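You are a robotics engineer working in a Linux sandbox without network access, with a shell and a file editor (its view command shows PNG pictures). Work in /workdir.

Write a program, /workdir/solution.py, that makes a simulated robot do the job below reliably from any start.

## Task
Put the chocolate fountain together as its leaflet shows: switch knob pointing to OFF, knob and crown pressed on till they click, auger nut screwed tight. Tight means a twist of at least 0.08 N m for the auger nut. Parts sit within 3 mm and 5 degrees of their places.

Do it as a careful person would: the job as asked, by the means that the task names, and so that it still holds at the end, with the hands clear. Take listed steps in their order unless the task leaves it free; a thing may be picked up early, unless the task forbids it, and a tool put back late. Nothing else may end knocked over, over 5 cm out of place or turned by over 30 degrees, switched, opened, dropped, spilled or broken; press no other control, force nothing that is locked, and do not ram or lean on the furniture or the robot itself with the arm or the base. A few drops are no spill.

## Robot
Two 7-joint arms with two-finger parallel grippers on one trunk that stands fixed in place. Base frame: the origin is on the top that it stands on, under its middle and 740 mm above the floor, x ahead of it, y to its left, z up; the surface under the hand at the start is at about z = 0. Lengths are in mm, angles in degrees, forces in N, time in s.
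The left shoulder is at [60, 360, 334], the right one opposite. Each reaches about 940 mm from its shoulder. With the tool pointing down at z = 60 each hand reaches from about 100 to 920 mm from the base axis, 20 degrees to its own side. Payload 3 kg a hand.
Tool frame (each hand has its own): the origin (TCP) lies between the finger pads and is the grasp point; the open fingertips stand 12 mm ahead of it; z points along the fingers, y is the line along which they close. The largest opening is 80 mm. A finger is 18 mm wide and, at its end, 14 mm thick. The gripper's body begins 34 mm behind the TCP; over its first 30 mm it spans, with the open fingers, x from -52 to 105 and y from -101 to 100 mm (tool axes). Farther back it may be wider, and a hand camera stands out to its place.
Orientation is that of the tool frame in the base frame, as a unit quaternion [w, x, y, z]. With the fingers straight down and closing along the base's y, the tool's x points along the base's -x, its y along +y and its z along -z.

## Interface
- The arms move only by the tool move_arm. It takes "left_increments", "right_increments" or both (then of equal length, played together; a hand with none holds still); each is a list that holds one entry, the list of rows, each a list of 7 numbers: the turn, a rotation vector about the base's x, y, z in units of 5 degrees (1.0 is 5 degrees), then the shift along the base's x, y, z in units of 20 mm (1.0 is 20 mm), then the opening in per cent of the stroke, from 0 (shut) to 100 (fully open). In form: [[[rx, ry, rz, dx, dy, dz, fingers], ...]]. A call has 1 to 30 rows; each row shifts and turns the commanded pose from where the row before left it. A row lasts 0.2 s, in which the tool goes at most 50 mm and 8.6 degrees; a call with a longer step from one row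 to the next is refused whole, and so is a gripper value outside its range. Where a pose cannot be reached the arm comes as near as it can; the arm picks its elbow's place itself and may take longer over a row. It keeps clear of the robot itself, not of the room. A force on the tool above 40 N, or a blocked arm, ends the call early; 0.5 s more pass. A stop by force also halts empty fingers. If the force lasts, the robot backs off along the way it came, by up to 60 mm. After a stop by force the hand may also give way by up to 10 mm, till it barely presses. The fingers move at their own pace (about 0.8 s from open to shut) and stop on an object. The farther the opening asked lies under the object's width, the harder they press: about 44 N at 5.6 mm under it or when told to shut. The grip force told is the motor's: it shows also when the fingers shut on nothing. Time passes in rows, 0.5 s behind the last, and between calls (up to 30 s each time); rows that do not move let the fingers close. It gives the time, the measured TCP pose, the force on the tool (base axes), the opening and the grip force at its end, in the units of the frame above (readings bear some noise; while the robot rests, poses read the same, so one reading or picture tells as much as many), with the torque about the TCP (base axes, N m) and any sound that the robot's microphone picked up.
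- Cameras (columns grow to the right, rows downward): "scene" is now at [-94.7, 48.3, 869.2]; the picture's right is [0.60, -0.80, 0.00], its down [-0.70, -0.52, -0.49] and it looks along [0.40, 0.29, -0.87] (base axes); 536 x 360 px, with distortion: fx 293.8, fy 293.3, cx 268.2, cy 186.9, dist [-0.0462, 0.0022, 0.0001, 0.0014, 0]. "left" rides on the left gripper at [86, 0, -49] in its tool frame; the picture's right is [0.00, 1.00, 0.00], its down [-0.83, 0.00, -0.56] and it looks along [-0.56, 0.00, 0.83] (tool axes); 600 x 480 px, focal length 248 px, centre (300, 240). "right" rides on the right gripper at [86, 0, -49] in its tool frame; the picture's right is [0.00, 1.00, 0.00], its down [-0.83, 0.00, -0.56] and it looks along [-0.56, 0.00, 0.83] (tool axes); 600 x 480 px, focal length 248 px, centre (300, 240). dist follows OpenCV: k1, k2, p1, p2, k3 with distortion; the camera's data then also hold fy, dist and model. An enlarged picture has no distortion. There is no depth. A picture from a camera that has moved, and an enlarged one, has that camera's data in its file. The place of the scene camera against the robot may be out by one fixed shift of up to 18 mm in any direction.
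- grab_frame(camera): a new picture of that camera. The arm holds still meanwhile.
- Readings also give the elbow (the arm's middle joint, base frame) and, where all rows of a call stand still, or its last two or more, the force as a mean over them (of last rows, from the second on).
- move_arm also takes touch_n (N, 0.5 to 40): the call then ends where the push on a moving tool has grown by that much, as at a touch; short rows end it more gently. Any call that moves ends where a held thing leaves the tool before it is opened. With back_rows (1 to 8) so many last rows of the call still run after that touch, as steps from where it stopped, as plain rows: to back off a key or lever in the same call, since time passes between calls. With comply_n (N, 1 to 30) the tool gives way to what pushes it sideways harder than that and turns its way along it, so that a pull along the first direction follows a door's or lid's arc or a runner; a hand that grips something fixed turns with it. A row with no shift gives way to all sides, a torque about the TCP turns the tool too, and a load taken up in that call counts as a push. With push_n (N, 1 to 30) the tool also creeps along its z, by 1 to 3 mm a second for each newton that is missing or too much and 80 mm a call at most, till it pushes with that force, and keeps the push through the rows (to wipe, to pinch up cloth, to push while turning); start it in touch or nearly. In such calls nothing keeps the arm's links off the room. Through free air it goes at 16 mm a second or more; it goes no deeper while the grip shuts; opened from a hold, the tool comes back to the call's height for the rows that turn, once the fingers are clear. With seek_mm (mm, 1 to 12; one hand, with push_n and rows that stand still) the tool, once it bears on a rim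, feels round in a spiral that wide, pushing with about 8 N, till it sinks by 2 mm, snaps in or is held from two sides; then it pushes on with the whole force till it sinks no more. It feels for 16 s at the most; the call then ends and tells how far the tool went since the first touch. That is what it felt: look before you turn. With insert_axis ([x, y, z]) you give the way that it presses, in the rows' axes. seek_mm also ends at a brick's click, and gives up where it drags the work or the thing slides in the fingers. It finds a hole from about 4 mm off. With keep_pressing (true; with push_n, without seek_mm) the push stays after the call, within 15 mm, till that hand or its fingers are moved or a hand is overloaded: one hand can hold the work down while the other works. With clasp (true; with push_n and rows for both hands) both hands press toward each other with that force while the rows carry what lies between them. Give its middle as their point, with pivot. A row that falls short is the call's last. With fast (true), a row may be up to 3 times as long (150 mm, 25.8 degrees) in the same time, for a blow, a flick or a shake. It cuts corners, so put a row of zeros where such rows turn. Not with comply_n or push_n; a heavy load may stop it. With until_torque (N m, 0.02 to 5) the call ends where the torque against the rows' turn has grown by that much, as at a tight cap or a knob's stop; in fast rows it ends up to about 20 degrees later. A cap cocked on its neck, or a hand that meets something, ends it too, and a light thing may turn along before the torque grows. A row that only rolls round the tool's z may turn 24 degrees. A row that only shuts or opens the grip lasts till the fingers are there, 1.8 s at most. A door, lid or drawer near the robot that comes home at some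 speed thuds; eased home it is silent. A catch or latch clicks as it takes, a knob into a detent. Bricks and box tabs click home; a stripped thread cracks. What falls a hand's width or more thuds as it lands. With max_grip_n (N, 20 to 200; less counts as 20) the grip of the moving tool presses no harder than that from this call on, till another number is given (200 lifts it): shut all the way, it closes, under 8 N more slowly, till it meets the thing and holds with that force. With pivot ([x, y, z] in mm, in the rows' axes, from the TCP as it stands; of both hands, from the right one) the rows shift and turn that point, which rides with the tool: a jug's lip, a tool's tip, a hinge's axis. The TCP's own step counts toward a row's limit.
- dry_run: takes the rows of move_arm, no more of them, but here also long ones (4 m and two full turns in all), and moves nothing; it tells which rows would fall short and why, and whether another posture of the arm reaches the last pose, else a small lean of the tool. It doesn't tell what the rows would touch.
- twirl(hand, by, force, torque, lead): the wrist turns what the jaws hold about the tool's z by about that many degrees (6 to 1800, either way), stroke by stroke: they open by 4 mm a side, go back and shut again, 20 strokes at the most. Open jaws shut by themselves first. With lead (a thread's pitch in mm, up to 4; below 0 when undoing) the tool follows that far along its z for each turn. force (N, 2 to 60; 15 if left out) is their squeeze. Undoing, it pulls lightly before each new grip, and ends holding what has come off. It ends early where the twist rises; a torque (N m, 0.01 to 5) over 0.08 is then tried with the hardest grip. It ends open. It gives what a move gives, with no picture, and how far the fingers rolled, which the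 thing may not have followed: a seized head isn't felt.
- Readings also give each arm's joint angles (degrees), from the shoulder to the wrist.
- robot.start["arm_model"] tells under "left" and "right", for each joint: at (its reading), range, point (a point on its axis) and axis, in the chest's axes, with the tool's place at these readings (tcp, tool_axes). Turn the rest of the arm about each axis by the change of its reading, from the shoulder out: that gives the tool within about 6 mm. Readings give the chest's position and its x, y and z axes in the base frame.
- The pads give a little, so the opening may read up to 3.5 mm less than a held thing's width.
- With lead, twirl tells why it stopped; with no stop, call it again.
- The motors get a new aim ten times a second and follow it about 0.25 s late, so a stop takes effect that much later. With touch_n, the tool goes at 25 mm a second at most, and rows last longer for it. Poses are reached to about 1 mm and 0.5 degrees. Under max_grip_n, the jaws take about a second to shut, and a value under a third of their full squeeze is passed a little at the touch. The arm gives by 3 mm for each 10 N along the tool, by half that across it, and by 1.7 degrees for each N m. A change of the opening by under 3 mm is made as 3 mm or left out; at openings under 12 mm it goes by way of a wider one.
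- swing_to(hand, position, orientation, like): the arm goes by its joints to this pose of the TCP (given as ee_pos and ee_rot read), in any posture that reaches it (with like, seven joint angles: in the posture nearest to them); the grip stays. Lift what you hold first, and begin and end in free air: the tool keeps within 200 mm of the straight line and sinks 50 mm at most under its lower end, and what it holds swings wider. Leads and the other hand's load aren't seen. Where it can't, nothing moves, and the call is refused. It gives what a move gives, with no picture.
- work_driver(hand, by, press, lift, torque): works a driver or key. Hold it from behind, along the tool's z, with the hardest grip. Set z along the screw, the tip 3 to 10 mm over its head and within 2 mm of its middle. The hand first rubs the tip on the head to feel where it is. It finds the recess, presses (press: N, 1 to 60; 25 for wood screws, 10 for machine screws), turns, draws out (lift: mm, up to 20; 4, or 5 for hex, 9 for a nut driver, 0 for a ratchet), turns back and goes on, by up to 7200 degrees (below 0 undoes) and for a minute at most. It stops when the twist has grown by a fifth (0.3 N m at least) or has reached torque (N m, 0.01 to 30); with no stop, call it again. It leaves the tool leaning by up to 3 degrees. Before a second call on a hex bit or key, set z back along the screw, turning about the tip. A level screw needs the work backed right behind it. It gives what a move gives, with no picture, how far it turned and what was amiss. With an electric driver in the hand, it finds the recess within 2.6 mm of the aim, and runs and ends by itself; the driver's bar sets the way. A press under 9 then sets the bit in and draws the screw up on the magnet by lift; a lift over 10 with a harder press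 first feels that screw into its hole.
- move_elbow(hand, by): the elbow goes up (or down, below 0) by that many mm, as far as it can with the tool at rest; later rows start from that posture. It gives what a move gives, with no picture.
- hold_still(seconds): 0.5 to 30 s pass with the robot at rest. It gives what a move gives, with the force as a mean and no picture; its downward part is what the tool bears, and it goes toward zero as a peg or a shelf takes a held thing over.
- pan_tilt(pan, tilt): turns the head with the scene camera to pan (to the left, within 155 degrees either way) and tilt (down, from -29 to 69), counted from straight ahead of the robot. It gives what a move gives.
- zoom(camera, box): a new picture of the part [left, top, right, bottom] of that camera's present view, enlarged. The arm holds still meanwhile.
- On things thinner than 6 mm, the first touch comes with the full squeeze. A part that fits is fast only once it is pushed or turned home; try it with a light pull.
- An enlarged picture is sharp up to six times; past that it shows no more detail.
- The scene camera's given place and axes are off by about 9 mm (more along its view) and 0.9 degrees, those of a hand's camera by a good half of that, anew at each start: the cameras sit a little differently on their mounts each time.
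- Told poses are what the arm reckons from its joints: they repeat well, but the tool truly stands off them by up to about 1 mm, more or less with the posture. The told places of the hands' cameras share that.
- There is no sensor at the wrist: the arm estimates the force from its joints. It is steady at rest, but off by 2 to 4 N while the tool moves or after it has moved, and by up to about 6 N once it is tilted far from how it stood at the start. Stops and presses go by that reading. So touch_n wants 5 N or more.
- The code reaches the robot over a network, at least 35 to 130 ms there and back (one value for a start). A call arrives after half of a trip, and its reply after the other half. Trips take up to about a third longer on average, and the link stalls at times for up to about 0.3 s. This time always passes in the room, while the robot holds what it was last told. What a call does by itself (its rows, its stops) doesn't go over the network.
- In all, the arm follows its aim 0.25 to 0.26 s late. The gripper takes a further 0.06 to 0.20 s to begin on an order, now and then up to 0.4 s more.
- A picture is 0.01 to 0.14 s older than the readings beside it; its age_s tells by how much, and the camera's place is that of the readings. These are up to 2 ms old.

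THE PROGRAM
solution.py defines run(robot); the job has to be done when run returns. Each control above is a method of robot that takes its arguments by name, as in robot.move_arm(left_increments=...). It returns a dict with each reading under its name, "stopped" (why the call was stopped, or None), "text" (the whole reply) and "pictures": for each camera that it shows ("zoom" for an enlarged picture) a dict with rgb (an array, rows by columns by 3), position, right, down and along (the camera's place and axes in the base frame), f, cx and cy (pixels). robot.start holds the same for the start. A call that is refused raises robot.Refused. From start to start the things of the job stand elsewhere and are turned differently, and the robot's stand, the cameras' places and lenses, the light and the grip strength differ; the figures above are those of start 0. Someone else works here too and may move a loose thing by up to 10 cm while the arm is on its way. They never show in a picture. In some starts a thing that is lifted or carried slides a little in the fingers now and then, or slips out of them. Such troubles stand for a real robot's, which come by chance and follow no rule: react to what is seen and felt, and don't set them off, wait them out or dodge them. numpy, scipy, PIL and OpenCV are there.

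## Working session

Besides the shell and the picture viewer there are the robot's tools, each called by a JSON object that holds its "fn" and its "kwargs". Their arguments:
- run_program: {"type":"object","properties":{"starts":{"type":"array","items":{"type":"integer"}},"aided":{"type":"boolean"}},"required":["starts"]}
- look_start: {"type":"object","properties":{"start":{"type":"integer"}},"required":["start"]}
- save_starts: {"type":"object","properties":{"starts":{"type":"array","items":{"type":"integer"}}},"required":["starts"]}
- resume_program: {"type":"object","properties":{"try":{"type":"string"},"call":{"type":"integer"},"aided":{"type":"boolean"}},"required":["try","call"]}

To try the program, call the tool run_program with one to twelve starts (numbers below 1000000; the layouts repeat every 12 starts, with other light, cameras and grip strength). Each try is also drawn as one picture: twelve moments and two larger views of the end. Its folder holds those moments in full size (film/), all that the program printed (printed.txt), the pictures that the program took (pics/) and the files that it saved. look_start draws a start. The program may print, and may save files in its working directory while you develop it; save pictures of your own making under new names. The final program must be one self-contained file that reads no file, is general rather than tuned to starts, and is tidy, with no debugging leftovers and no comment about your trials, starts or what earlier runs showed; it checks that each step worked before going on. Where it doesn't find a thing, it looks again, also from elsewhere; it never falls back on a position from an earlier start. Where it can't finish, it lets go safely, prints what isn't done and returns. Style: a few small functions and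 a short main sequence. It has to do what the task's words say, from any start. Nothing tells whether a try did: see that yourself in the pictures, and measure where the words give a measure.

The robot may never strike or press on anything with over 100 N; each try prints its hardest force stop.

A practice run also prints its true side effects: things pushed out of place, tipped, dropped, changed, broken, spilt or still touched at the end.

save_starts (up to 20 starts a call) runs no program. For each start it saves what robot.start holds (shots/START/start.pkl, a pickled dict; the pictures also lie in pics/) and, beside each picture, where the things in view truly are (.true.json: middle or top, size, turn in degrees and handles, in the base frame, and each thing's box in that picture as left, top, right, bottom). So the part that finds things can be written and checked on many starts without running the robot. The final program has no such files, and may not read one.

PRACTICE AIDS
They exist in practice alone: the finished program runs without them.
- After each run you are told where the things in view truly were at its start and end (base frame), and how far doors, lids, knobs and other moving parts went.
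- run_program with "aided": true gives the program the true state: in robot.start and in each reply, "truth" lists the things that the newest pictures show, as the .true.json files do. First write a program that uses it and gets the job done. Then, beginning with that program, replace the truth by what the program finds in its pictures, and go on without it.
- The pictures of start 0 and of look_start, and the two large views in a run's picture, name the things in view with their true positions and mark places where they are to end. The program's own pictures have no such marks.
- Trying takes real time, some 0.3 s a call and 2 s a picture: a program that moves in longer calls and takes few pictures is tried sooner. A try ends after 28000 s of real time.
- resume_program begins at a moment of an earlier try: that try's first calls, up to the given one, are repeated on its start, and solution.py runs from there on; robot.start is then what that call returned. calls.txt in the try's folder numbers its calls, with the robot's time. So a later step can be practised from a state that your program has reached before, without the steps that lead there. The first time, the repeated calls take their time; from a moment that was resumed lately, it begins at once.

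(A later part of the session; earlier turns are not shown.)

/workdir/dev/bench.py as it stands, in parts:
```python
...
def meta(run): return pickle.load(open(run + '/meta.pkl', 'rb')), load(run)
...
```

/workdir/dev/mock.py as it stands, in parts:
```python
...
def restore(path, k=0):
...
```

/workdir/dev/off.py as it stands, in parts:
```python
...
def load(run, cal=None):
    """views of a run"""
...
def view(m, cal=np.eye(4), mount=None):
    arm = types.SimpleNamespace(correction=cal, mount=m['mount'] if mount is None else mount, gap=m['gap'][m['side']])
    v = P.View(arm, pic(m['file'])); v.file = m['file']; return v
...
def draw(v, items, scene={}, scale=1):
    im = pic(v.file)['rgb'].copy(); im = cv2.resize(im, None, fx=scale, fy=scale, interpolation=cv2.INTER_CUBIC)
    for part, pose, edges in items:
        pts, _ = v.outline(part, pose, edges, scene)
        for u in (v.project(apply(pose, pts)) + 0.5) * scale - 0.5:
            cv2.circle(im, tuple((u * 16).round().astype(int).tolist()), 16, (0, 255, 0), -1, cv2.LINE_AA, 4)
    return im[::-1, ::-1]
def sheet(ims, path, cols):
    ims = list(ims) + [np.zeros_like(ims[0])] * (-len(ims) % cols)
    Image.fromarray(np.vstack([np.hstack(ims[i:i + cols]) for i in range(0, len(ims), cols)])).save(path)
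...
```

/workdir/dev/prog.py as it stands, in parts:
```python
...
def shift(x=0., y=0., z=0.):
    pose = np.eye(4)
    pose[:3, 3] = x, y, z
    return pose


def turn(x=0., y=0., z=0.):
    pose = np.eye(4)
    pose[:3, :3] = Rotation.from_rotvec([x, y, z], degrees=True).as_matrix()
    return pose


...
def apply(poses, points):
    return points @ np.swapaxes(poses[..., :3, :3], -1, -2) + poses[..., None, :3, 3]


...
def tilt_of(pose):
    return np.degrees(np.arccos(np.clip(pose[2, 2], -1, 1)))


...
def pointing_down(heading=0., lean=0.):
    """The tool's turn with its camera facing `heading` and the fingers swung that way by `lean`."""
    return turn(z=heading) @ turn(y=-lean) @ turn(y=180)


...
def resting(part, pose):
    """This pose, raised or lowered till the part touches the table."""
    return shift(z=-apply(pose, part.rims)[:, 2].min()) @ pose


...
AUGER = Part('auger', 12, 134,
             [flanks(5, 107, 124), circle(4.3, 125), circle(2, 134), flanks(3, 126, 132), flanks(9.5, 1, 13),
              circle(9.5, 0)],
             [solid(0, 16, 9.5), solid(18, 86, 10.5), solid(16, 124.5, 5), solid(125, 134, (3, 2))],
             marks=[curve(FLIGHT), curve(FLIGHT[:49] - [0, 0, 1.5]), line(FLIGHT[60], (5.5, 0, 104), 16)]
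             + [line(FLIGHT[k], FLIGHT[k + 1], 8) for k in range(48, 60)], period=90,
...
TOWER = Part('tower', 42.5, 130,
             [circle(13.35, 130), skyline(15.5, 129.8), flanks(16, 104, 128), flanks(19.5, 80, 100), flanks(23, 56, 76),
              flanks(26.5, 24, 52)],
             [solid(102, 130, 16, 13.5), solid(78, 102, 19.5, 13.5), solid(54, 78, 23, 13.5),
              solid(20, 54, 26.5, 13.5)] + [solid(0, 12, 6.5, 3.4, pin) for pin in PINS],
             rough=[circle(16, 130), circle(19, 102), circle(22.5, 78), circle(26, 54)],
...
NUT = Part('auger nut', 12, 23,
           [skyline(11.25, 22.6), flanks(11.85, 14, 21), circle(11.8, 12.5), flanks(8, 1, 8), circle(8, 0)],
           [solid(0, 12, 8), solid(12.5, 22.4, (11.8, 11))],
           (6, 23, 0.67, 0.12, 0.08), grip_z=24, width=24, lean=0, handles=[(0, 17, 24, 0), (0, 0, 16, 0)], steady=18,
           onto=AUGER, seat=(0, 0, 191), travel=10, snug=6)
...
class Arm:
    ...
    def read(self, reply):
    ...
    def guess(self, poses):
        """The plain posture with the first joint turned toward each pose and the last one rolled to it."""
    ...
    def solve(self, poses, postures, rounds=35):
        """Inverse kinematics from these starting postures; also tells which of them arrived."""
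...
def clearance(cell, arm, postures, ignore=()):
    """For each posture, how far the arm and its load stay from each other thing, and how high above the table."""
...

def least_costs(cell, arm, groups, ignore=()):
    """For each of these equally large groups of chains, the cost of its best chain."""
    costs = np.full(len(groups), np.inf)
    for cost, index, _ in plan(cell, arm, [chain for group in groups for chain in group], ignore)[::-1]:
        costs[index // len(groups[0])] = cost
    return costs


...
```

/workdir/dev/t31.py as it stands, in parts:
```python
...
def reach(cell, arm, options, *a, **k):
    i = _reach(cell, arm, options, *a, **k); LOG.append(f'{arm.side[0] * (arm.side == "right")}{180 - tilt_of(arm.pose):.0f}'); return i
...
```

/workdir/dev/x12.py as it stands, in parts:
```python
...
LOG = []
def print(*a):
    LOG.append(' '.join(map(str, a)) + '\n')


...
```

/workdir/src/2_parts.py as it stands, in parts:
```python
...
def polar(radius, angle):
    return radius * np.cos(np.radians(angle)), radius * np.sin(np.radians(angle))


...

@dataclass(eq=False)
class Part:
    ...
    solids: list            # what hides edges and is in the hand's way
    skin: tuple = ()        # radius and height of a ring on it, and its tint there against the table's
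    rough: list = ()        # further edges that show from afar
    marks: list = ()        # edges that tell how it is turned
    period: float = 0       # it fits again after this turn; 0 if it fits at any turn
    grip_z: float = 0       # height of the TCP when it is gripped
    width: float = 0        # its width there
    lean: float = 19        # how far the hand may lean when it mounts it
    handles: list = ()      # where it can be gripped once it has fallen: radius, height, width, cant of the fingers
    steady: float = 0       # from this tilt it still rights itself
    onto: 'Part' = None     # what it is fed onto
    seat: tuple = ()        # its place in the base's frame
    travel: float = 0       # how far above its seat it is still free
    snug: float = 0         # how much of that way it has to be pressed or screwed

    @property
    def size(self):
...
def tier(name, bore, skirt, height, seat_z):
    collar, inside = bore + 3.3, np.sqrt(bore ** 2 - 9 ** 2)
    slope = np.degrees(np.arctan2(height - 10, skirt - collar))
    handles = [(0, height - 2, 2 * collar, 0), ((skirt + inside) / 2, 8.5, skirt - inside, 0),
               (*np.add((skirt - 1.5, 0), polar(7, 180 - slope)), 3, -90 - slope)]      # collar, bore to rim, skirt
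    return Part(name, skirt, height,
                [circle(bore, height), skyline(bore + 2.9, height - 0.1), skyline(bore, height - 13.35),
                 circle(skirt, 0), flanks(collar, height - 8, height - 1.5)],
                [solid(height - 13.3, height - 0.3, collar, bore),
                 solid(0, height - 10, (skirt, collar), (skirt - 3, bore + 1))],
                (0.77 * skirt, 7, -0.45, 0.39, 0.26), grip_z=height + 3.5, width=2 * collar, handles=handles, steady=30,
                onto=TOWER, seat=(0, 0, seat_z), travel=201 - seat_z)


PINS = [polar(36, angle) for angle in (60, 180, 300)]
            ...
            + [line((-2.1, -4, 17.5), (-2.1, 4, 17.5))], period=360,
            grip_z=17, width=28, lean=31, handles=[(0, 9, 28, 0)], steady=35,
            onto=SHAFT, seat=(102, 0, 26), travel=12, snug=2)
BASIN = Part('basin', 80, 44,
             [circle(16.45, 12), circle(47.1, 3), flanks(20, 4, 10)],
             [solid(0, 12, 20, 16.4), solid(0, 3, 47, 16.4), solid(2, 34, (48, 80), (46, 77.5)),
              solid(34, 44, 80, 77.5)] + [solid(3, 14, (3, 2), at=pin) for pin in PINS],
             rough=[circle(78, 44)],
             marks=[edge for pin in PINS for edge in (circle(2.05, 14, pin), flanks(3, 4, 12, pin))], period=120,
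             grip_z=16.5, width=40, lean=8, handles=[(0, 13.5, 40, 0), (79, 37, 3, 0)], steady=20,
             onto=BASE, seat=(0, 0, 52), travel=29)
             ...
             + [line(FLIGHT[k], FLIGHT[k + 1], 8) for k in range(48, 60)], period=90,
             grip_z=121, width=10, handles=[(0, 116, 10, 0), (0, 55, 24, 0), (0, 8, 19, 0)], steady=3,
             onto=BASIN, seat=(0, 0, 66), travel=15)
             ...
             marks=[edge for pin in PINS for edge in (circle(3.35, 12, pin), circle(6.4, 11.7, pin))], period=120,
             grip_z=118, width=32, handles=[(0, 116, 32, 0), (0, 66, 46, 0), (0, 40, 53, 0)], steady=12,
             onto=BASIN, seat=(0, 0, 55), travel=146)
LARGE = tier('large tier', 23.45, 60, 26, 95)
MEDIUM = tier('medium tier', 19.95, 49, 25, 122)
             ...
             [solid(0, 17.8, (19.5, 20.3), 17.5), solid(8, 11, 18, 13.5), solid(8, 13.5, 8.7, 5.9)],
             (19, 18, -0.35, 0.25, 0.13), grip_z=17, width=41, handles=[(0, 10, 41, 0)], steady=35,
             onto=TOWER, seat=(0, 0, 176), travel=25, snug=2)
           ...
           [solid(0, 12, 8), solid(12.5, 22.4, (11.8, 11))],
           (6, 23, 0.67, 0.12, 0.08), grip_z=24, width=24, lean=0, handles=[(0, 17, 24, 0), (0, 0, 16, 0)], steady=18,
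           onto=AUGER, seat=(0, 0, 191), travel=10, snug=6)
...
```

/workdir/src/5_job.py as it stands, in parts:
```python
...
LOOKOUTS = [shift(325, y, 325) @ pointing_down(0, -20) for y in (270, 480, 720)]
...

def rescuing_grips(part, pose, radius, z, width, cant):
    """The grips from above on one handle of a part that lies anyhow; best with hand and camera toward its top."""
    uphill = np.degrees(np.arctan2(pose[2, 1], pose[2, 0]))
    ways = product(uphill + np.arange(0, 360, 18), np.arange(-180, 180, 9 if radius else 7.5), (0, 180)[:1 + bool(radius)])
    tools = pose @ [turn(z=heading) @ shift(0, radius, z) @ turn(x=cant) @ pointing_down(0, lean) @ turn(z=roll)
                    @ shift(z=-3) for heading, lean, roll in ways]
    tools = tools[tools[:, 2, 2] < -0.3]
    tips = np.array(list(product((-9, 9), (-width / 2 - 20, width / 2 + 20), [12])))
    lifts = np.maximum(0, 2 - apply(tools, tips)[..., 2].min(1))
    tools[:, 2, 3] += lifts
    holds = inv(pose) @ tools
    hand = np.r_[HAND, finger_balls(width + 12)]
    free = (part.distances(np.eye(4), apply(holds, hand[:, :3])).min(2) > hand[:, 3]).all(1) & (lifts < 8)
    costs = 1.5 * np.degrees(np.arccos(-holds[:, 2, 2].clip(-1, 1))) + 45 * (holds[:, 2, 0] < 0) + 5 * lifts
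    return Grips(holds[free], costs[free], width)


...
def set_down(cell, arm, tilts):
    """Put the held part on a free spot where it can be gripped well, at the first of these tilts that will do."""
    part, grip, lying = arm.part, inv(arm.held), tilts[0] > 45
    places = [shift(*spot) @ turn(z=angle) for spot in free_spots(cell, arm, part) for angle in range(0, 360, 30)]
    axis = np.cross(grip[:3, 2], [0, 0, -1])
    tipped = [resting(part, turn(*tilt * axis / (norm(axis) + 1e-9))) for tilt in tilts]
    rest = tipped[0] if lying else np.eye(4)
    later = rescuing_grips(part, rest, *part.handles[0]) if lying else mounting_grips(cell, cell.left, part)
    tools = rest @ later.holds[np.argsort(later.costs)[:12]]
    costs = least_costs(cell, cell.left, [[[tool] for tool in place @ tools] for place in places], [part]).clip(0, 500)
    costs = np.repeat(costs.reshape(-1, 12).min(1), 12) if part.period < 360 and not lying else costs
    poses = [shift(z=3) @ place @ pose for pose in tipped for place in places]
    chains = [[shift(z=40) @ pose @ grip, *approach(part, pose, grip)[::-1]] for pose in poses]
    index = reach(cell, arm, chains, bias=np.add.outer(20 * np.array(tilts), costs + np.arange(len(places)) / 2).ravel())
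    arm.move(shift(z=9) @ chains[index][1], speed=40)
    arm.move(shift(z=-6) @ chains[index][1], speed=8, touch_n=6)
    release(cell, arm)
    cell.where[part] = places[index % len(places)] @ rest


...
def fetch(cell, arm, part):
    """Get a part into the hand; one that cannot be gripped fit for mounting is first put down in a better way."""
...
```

{"fn": "resume_program", "kwargs": {"try": "042_start72", "call": 300}}

```text
start 72: the program ran to its end; ended at 1079 s after 198 calls; force stops 0; side effects: none; picture: runs/047_start72/film.png
truly, at the start (base frame, mm): fountain base middle [334.0, 467.0, 40.0], turned -92.0 degrees; steel basin middle [385.0, 690.0, 22.0], turned -65.0 degrees; auger middle [199.0, 650.0, 79.0], turned -86.0 degrees; tower middle [236.0, 808.0, 65.0], turned -31.0 degrees; large tier middle [400.0, 310.0, 13.0], turned -90.0 degrees; medium tier middle [217.0, 311.0, 13.0], turned -100.0 degrees; small tier middle [310.0, 195.0, 12.0], turned -90.0 degrees; switch knob middle [110.0, 253.0, 9.0], turned -20.0 degrees; crown middle [402.0, 175.0, 9.0], turned -70.0 degrees; auger nut middle [175.0, 554.0, 12.0], turned -99.0 degrees; pump leaflet middle [589.0, 140.0, 133.0], turned -90.0 degrees; drying stand middle [199.0, 650.0, 12.0], turned -106.0 degrees; thumb nut middle [309.0, -76.0, 123.0], turned -90.0 degrees; thumb nut middle [265.0, 1.0, 123.0], turned -90.0 degrees; prize wheel leaflet middle [675.0, -186.0, 133.0], turned 0.0 degrees; clamp ring middle [265.0, -39.0, 116.0], turned -90.0 degrees
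truly, at the end (base frame, mm): fountain base middle [334.0, 466.0, 40.0], turned -92.0 degrees; steel basin middle [362.0, 466.0, 74.0], turned 29.0 degrees; auger middle [362.0, 466.0, 133.0], turned 179.0 degrees; tower middle [467.0, 547.0, 19.0], turned -171.0 degrees; large tier middle [400.0, 310.0, 13.0], turned -90.0 degrees; medium tier middle [217.0, 311.0, 13.0], turned -100.0 degrees; small tier middle [310.0, 195.0, 12.0], turned -90.0 degrees; switch knob middle [260.0, 469.0, 35.0], turned -92.0 degrees; crown middle [402.0, 175.0, 9.0], turned -70.0 degrees; auger nut middle [175.0, 554.0, 12.0], turned -99.0 degrees; fountain leaflet middle [591.0, 570.0, 133.0], turned -90.0 degrees; drying stand middle [199.0, 650.0, 12.0], turned -106.0 degrees; thumb nut middle [309.0, -76.0, 123.0], turned -90.0 degrees; thumb nut middle [221.0, -76.0, 123.0], turned -90.0 degrees; clamp ring middle [265.0, -39.0, 116.0], turned -90.0 degrees; pump housing middle [265.0, -67.0, 97.0], turned -90.0 degrees
th>.OutOfReach: the left arm cannot reach the place
[317] t=529.3 any_way_up tower from [251.45  50.14  65.  ] middle [265.1   27.97  49.2 ] axis [0.99 0.11 0.1 ] tilt 84 share 0.40 (20s)
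[324] t=564.4 any_way_up tower from [468. 570.  12.] middle [462.16 545.06  24.68] axis [ 0.3  -0.94 -0.13] tilt 98 share 0.80 (12s)
   survey: {'base': [363, 466], 'tower': [442, 606]} missing []
Trouble: the left arm cannot reach the place.
[348] t=614.9 any_way_up tower from [462.16 545.06  24.68] middle [462.04 545.23  24.43] axis [ 0.3  -0.94 -0.13] tilt 98 share 0.81 (13s)
   survey: {'base': [363, 466], 'tower': [442, 607]} missing []
Trouble: the left arm cannot reach the place.
[372] t=667.0 any_way_up tower from [462.04 545.23  24.43] middle [462.23 544.93  24.48] axis [ 0.3  -0.94 -0.13] tilt 98 share 0.77 (17s)
[380] t=704.1 any_way_up tower from [247.7   49.97  65.  ] middle [267.86  26.55  51.21] axis [0.99 0.07 0.11] tilt 84 share 0.49 (19s)
[387] t=738.1 any_way_up tower from [468. 570.  12.] middle [472.43 550.82  25.44] axis [ 0.18 -0.95 -0.26] tilt 105 share 0.45 (19s)
[395] t=775.5 any_way_up tower from [400. 566. 116.] middle [444.87 545.96 103.73] axis [-0.34  0.94  0.01] tilt 89 share 0.42 (18s)
[403] t=813.0 any_way_up tower from [248.  50.  12.] middle [264.32  22.03  42.8 ] axis [ 1.    0.05 -0.04] tilt 93 share 0.43 (21s)
[410] t=849.3 any_way_up tower from [472. 470.  84.] middle [502.66 459.14 116.36] axis [ 0.43 -0.77 -0.48] tilt 119 share 0.44 (17s)
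[418] t=885.9 any_way_up tower from [272. 142. 100.] middle [299.02 123.49  90.42] axis [ 0.21 -0.63 -0.75] tilt 138 share 0.42 (12s)
   survey: {'base': [363, 466], 'tower': [443, 606]} missing []
Trouble: the left arm cannot reach the place.
[442] t=934.7 any_way_up tower from [462.23 544.93  24.48] middle [462.47 544.87  24.4 ] axis [ 0.3  -0.94 -0.13] tilt 98 share 0.80 (17s)
   survey: {'base': [363, 466], 'tower': [443, 606]} missing []
Trouble: the left arm cannot reach the place.
[466] t=992.8 any_way_up tower from [462.47 544.87  24.4 ] middle [462.53 544.74  24.44] axis [ 0.3  -0.94 -0.13] tilt 98 share 0.80 (22s)
   survey: {'base': [363, 466], 'tower': [443, 606]} missing []
Trouble: the left arm cannot reach the place.
[490] t=1055.2 any_way_up tower from [462.53 544.74  24.44] middle [462.18 544.87  24.32] axis [ 0.3  -0.95 -0.12] tilt 97 share 0.82 (17s)
   survey: {'base': [363, 466], 'tower': [443, 606]} missing []
Trouble: the left arm cannot reach the place.
t 1079.1 calls 495
```

```bash
cd /workdir/dev; export OMP_NUM_THREADS=1 OPENBLAS_NUM_THREADS=1; cat > t33.py <<'EOF'
from t31 import *
r, c = restore('/workdir/runs/042_start72/ck_tower_held.pkl', 0); r.verbose = False; r.state['stopped'] = None; arm = c.left; arm.part = None; arm.opening = 80
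S = pickle.load(open('/workdir/runs/047_start72/meta.pkl', 'rb'))['searches']
pose = [s for s in S if s['kind'] == 'close' and s['share'] > 0.79][0]['out']
prog.reach(c, arm, [[LOOKOUTS[2]]]); c.where[TOWER] = pose
if __name__ == '__main__':
    arm.opening = 0
    rims = apply(pose, TOWER.rims); print(rims.min(0), rims.max(0), rims.mean(0))
    for xy in (486, 462), (478, 462), (470, 464):
      for z in 17, 27:
        for heading in range(0, 360, 45):
            for lean in 15, 0, -20:
                tool = shift(*xy, z) @ pointing_down(heading, lean)
                q, ok = arm.solve(tool[None], arm.guess(tool[None]))
                g = clearance(c, arm, q)[0][0]
                if ok[0] and g.min() > -6: print(xy, z, heading, lean, q[0].round(), g.min().round(1), g.argmin(), [p.name for p in c.where][g.argmin() - 10] if 10 <= g.argmin() < 10 + len(c.where) else '')
EOF
python3 t33.py
```

```text
[403.6 478.5   0.4] [496.7 619.8  74.7] [456.6 562.3  27.1]
(486, 462) 27 0 0 [-13.  22.   0. 147.   0.  11. -13.] -3.8 14 auger
```

```bash
cd /workdir; python3 - <<'EOF'
def sub(path, old, new, n=1):
    s = open(path).read(); assert s.count(old) >= 1, (path, old); open(path, 'w').write(s.replace(old, new, n))
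P2, J = 'src/2_parts.py', 'src/5_job.py'
sub(P2, '''handles=[(0, 116, 32, 0), (0, 66, 46, 0), (0, 40, 53, 0)], steady=12,
             onto=BASIN''', '''steady=12,
             handles=[handle(116, 32), handle(66, 46), handle(40, 53)] + [handle(6, 13, at=pin) for pin in PINS],
             onto=BASIN''')
sub(P2, '''@dataclass(eq=False)''', '''def handle(z, width, radius=0., cant=0., at=(0, 0)):
    """A place to grip from any side: across an upright axis or, at a radius from it, across a canted wall."""
    return z, width, radius, cant, at


@dataclass(eq=False)''')
sub(P2, '''# where it can be gripped once it has fallen: radius, height, width, cant of the fingers''', '''# where it can be gripped once it has fallen''')
sub(P2, '''    handles = [(0, height - 2, 2 * collar, 0), ((skirt + inside) / 2, 8.5, skirt - inside, 0),
               (*np.add((skirt - 1.5, 0), polar(7, 180 - slope)), 3, -90 - slope)]      # collar, bore to rim, skirt''',
'''    inward, upward = polar(7, slope)
    handles = [handle(height - 2, 2 * collar), handle(8.5, skirt - inside, (skirt + inside) / 2),
               handle(upward, 3, skirt - 1.5 - inward, -90 - slope)]        # collar, bore to rim, skirt''')
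sub(P2, 'handles=[(0, 9, 28, 0)]', 'handles=[handle(9, 28)]')
sub(P2, 'handles=[(0, 13.5, 40, 0), (79, 37, 3, 0)]', 'handles=[handle(13.5, 40), handle(37, 3, 79)]')
sub(P2, 'handles=[(0, 116, 10, 0), (0, 55, 24, 0), (0, 8, 19, 0)]', 'handles=[handle(116, 10), handle(55, 24), handle(8, 19)]')
sub(P2, 'handles=[(0, 10, 41, 0)]', 'handles=[handle(10, 41)]')
sub(P2, 'handles=[(0, 17, 24, 0), (0, 0, 16, 0)]', 'handles=[handle(17, 24), handle(0, 16)]')
sub(J, 'def rescuing_grips(part, pose, radius, z, width, cant):', 'def rescuing_grips(part, pose, z, width, radius, cant, at):')
sub(J, '''    tools = pose @ [turn(z=heading) @ shift(0, radius, z) @ turn(x=cant) @ pointing_down(0, lean) @ turn(z=roll)
                    @ shift(z=-3) for heading, lean, roll in ways]''', '''    tools = pose @ shift(*at) @ [turn(z=heading) @ shift(0, radius, z) @ turn(x=cant) @ pointing_down(0, lean)
                                 @ turn(z=roll) @ shift(z=-3) for heading, lean, roll in ways]''')
EOF
dev/build.sh dev/dbg.py dev/x12.py; cd dev; export OMP_NUM_THREADS=1 OPENBLAS_NUM_THREADS=1; cat > t34.py <<'EOF'
from t33 import *
try: fetch(c, arm, TOWER); print('OK')
except Stuck as e: print(e)
print(LOG)
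EOF
python3 t34.py; cat > /tmp/s.py <<'EOF'
import sys; sys.path.insert(0, '/workdir/dev')
from off import *
run = '/workdir/runs/047_start72'; ms = load(run); M = pickle.load(open(run + '/meta.pkl', 'rb'))
s = [s for s in M['searches'] if s['kind'] == 'close' and s['share'] > 0.79][0]
sheet([draw(view(ms[k], M['cal']['left']), [(P.TOWER, s['out'], [*P.TOWER.edges, *P.TOWER.marks])], {}, 1.2) for k in range(s['k'], s['k'] + s['n'])], '/workdir/v/a.png', 2)
EOF
python3 /tmp/s.py
```

```text
1600 solution.py
OK
['20', '8', '(w13 rel90)', '0', '[down t90]', '23', '(w32 rel105)', '15', '[down t90]', '15', '(w32 rel75)', '75', '8', '8', '(w32 rel8)']
```

View /workdir/v/a.png

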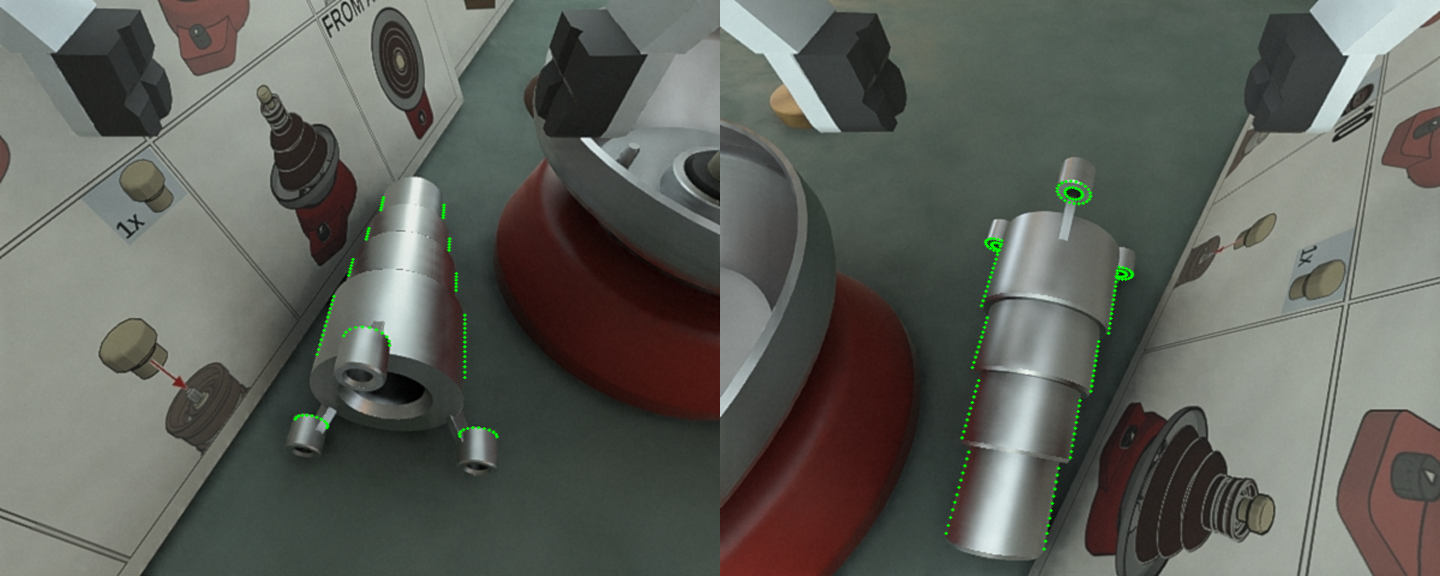

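```bash
cd /workdir; python3 - <<'EOF'
def sub(path, old, new, n=1):
    s = open(path).read(); assert s.count(old) >= 1, (path, old); open(path, 'w').write(s.replace(old, new, n))
A, J = 'src/3_arm.py', 'src/5_job.py'
sub(A, '''def least_costs(cell, arm, groups, ignore=()):''', '''def least_costs(cell, arm, groups, ignore=(), bias=0.):''')
sub(A, '''for chain in group], ignore)[::-1]:''', '''for chain in group], ignore, bias)[::-1]:''')
sub(J, '''    tools = rest @ later.holds[np.argsort(later.costs)[:12]]
    costs = least_costs(cell, cell.left, [[[tool] for tool in place @ tools] for place in places], [part]).clip(0, 500)
''', '''    some = np.argsort(later.costs)[:60 if lying else 12:3 if lying else 1]
    groups = [[[tool] for tool in place @ rest @ later.holds[some]] for place in places]
    costs = least_costs(cell, cell.left, groups, [part], np.tile(later.costs[some], len(places))).clip(0, 800)
''')
EOF
dev/build.sh dev/dbg.py dev/x12.py; cd dev; export OMP_NUM_THREADS=1 OPENBLAS_NUM_THREADS=1; python3 t34.py; python3 - <<'EOF'
from prog import *
np.set_printoptions(precision=0, suppress=True, linewidth=200)
for part in TOWER, AUGER, NUT:
    rest = resting(part, turn(y=90))
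    g = rescuing_grips(part, rest, *part.handles[0]); o = np.argsort(g.costs); print(part.name, len(o), g.costs[o][::4], [(round(180 - tilt_of(rest @ h))) for h in g.holds[o][::4]])
EOF
```

```text
1601 solution.py
OK
['20', '8', '(w13 rel90)', '0', '[down t90]', '23', '(w32 rel75)', '75', '8', '8', '(w32 rel8)']
tower 117 [ 34.  45.  56.  68.  79.  79.  90.  91. 101. 102. 112. 113. 123. 124. 124. 135. 135. 140. 146. 147. 155. 158. 158. 169. 169. 177. 180. 185. 200. 213.] [68, 60, 55, 45, 67, 41, 30, 60, 29, 55, 15, 48, 66, 8, 37, 18, 30, 39, 22, 55, 36, 23, 50, 29, 19, 42, 0, 39, 42, 46]
auger 31 [ 50.  95. 118. 134. 154. 174. 185. 215.] [68, 67, 22, 45, 8, 18, 22, 15]
auger nut 38 [ 44.  89. 111. 127. 148. 170. 193. 224. 246. 282.] [68, 67, 22, 45, 8, 8, 8, 22, 68, 60]
```

```bash
cd /workdir; python3 - <<'EOF'
def sub(path, old, new, n=1):
    s = open(path).read(); assert s.count(old) >= 1, (path, old); open(path, 'w').write(s.replace(old, new, n))
J = 'src/5_job.py'
sub(J, "np.argsort(later.costs)[:60 if lying else 12:3 if lying else 1]", "np.argsort(later.costs)[::len(later.costs) // 25 + 1]")
EOF
dev/build.sh dev/dbg.py dev/x12.py; cat dev/resume.txt; cd dev; export OMP_NUM_THREADS=1 OPENBLAS_NUM_THREADS=1; python3 t34.py; sed -n '/^def set_down/,/^def hand_over/p' ../src/5_job.py
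```

```text
1601 solution.py
042_start72 tower dropped 0
OK
['20', '8', '(w13 rel90)', '0', '[down t90]', '45', '(w32 rel45)', '45', '8', '8', '(w32 rel8)']
def set_down(cell, arm, tilts):
    """Put the held part on a free spot where it can be gripped well, at the first of these tilts that will do."""
    part, grip, lying = arm.part, inv(arm.held), tilts[0] > 45
    places = [shift(*spot) @ turn(z=angle) for spot in free_spots(cell, arm, part) for angle in range(0, 360, 30)]
    axis = np.cross(grip[:3, 2], [0, 0, -1])
    tipped = [resting(part, turn(*tilt * axis / (norm(axis) + 1e-9))) for tilt in tilts]
    rest = tipped[0] if lying else np.eye(4)
    later = rescuing_grips(part, rest, *part.handles[0]) if lying else mounting_grips(cell, cell.left, part)
    some = np.argsort(later.costs)[::len(later.costs) // 25 + 1]
    groups = [[[tool] for tool in place @ rest @ later.holds[some]] for place in places]
    costs = least_costs(cell, cell.left, groups, [part], np.tile(later.costs[some], len(places))).clip(0, 800)
    costs = np.repeat(costs.reshape(-1, 12).min(1), 12) if part.period < 360 and not lying else costs
    poses = [shift(z=3) @ place @ pose for pose in tipped for place in places]
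    chains = [[shift(z=40) @ pose @ grip, *approach(part, pose, grip)[::-1]] for pose in poses]
    index = reach(cell, arm, chains, bias=np.add.outer(20 * np.array(tilts), costs + np.arange(len(places)) / 2).ravel())
    arm.move(shift(z=9) @ chains[index][1], speed=40)
    arm.move(shift(z=-6) @ chains[index][1], speed=8, touch_n=6)
    release(cell, arm)
    cell.where[part] = places[index % len(places)] @ rest


def hand_over(cell, giver, taker):
```

{"fn": "resume_program", "kwargs": {"try": "042_start72", "call": 300}}

```text
start 72: the program ran to its end; ended at 1886 s after 417 calls; force stops 0; side effects: none; picture: runs/048_start72/film.png
truly, at the start (base frame, mm): fountain base middle [334.0, 467.0, 40.0], turned -92.0 degrees; steel basin middle [385.0, 690.0, 22.0], turned -65.0 degrees; auger middle [199.0, 650.0, 79.0], turned -86.0 degrees; tower middle [236.0, 808.0, 65.0], turned -31.0 degrees; large tier middle [400.0, 310.0, 13.0], turned -90.0 degrees; medium tier middle [217.0, 311.0, 13.0], turned -100.0 degrees; small tier middle [310.0, 195.0, 12.0], turned -90.0 degrees; switch knob middle [110.0, 253.0, 9.0], turned -20.0 degrees; crown middle [402.0, 175.0, 9.0], turned -70.0 degrees; auger nut middle [175.0, 554.0, 12.0], turned -99.0 degrees; pump leaflet middle [589.0, 140.0, 133.0], turned -90.0 degrees; drying stand middle [199.0, 650.0, 12.0], turned -106.0 degrees; thumb nut middle [309.0, -76.0, 123.0], turned -90.0 degrees; thumb nut middle [265.0, 1.0, 123.0], turned -90.0 degrees; prize wheel leaflet middle [675.0, -186.0, 133.0], turned 0.0 degrees; clamp ring middle [265.0, -39.0, 116.0], turned -90.0 degrees
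truly, at the end (base frame, mm): fountain base middle [334.0, 466.0, 40.0], turned -92.0 degrees; steel basin middle [363.0, 465.0, 74.0], turned 27.0 degrees; auger middle [362.0, 465.0, 133.0], turned 178.0 degrees; tower middle [371.0, 465.0, 120.0], turned -93.0 degrees; large tier middle [400.0, 310.0, 13.0], turned -90.0 degrees; medium tier middle [217.0, 311.0, 13.0], turned -100.0 degrees; small tier middle [310.0, 195.0, 12.0], turned -90.0 degrees; switch knob middle [260.0, 469.0, 35.0], turned -92.0 degrees; crown middle [402.0, 175.0, 9.0], turned -70.0 degrees; auger nut middle [175.0, 554.0, 12.0], turned -99.0 degrees; fountain leaflet middle [589.0, 570.0, 133.0], turned -90.0 degrees; drying stand middle [199.0, 650.0, 12.0], turned -106.0 degrees; thumb nut middle [309.0, -76.0, 123.0], turned -90.0 degrees; thumb nut middle [221.0, -76.0, 123.0], turned -90.0 degrees; clamp ring middle [265.0, -39.0, 116.0], turned -90.0 degrees; pump housing middle [265.0, -67.0, 97.0], turned -90.0 degrees
r at [199.21 649.35  -0.01] yaw -165.5 tilt 0.0 moved [-12.86  -1.13  -0.01] [  0.    0.  -34.9] share 0.12 (0.4s)
Trouble: the tower is not where it was expected.
[630] t=1594.1 any_way_up tower from [212.07 650.49  65.  ] middle [199.43 653.2  108.58] axis [0.52 0.01 0.86] tilt 31 share 0.20 (23s)
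[638] t=1637.4 any_way_up tower from [250.92  47.07  65.  ] middle [250.56  14.3   62.79] axis [-0.41 -0.66 -0.63] tilt 129 share 0.38 (20s)
[645] t=1670.8 any_way_up tower from [348. 414.  36.] middle [321.2  418.65  49.57] axis [-0.92 -0.17  0.34] tilt 70 share 0.14 (14s)
[653] t=1704.3 any_way_up tower from [316. 454. 148.] middle [352.4  426.   102.25] axis [-0.94 -0.29  0.19] tilt 79 share 0.73 (12s)
[661] t=1735.3 any_way_up tower from [468. 422.  12.] middle [454.   418.98  36.44] axis [-0.32 -0.94 -0.1 ] tilt 96 share 0.30 (16s)
[669] t=1770.5 any_way_up tower from [416. 502.  92.] middle [388.56 468.8   95.51] axis [ 0.16 -0.51 -0.85] tilt 148 share 0.45 (16s)
[677] t=1805.8 any_way_up tower from [380. 298.  12.] middle [398.95 294.57   4.78] axis [-0.03  1.   -0.06] tilt 94 share -0.12 (11s)
   survey: {'base': [363, 466], 'tower': [413, 445]} missing []
[689] t=1842.6 move_arm stopped=stopped in row 10 (left hand): TOUCH z=[154.8, 772.4, 116.9] F=[0.5, 1.0, 4.0] gap=31.1 {}
[695] t=1851.3 fit#82 tower at [155.41 773.51  -0.39] yaw -83.6 tilt 0.0 moved [ 3.41  3.51 -0.39] [  0.     0.   126.43] share 0.92 (0.4s)
[698] t=1855.2 fit#83 tower at [155.7  774.04  -0.24] yaw -83.6 tilt 0.0 moved [ 0.3   0.53 -0.24] [ 0.    0.   -0.02] share 0.90 (0.4s)
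[703] t=1862.9 fit#84 tower HELD at [155.43 773.51  49.51] yaw -83.4 tilt 0.1 moved [-0.79  0.39  0.22] [ 0.2  -0.18  0.04] share 0.89 (0.3s)
[703] t=1862.9 fit#85 tower HELD at [155.44 773.5   49.51] yaw -83.5 tilt 0.1 moved [-0.78  0.38  0.22] [ 0.2  -0.18  0.02] share 0.88 (0.2s)
[706] t=1867.1 fit#86 basin at [363.1  465.86  51.15] yaw -62.9 tilt 0.0 moved [ 0.15 -0.42 -0.16] [ 0.    0.   -1.67] share 0.97 (0.3s)
[708] t=1869.6 fit#87 tower HELD at [363.65 465.84 211.93] yaw -63.4 tilt 0.2 moved [ 0.22  0.14 -0.01] [ 0.05 -0.08 -0.24] share 0.89 (0.4s)
[708] t=1869.6 fit#88 tower HELD at [363.65 465.86 211.92] yaw -63.4 tilt 0.2 moved [ 0.22  0.15 -0.01] [ 0.05 -0.08 -0.25] share 0.90 (0.2s)
   fed tower [-0.24  0.25  0.99] [-0.2 -1.8 -2.3]
[714] t=1886.1 fit#89 tower at [363.77 465.65  54.85] yaw -62.9 tilt 0.1 moved [ 0.67 -0.21  0.71] [ 0.06  0.02 -0.06] share 0.91 (0.3s)
t ALL DONE
t 1886.1 calls 714
```

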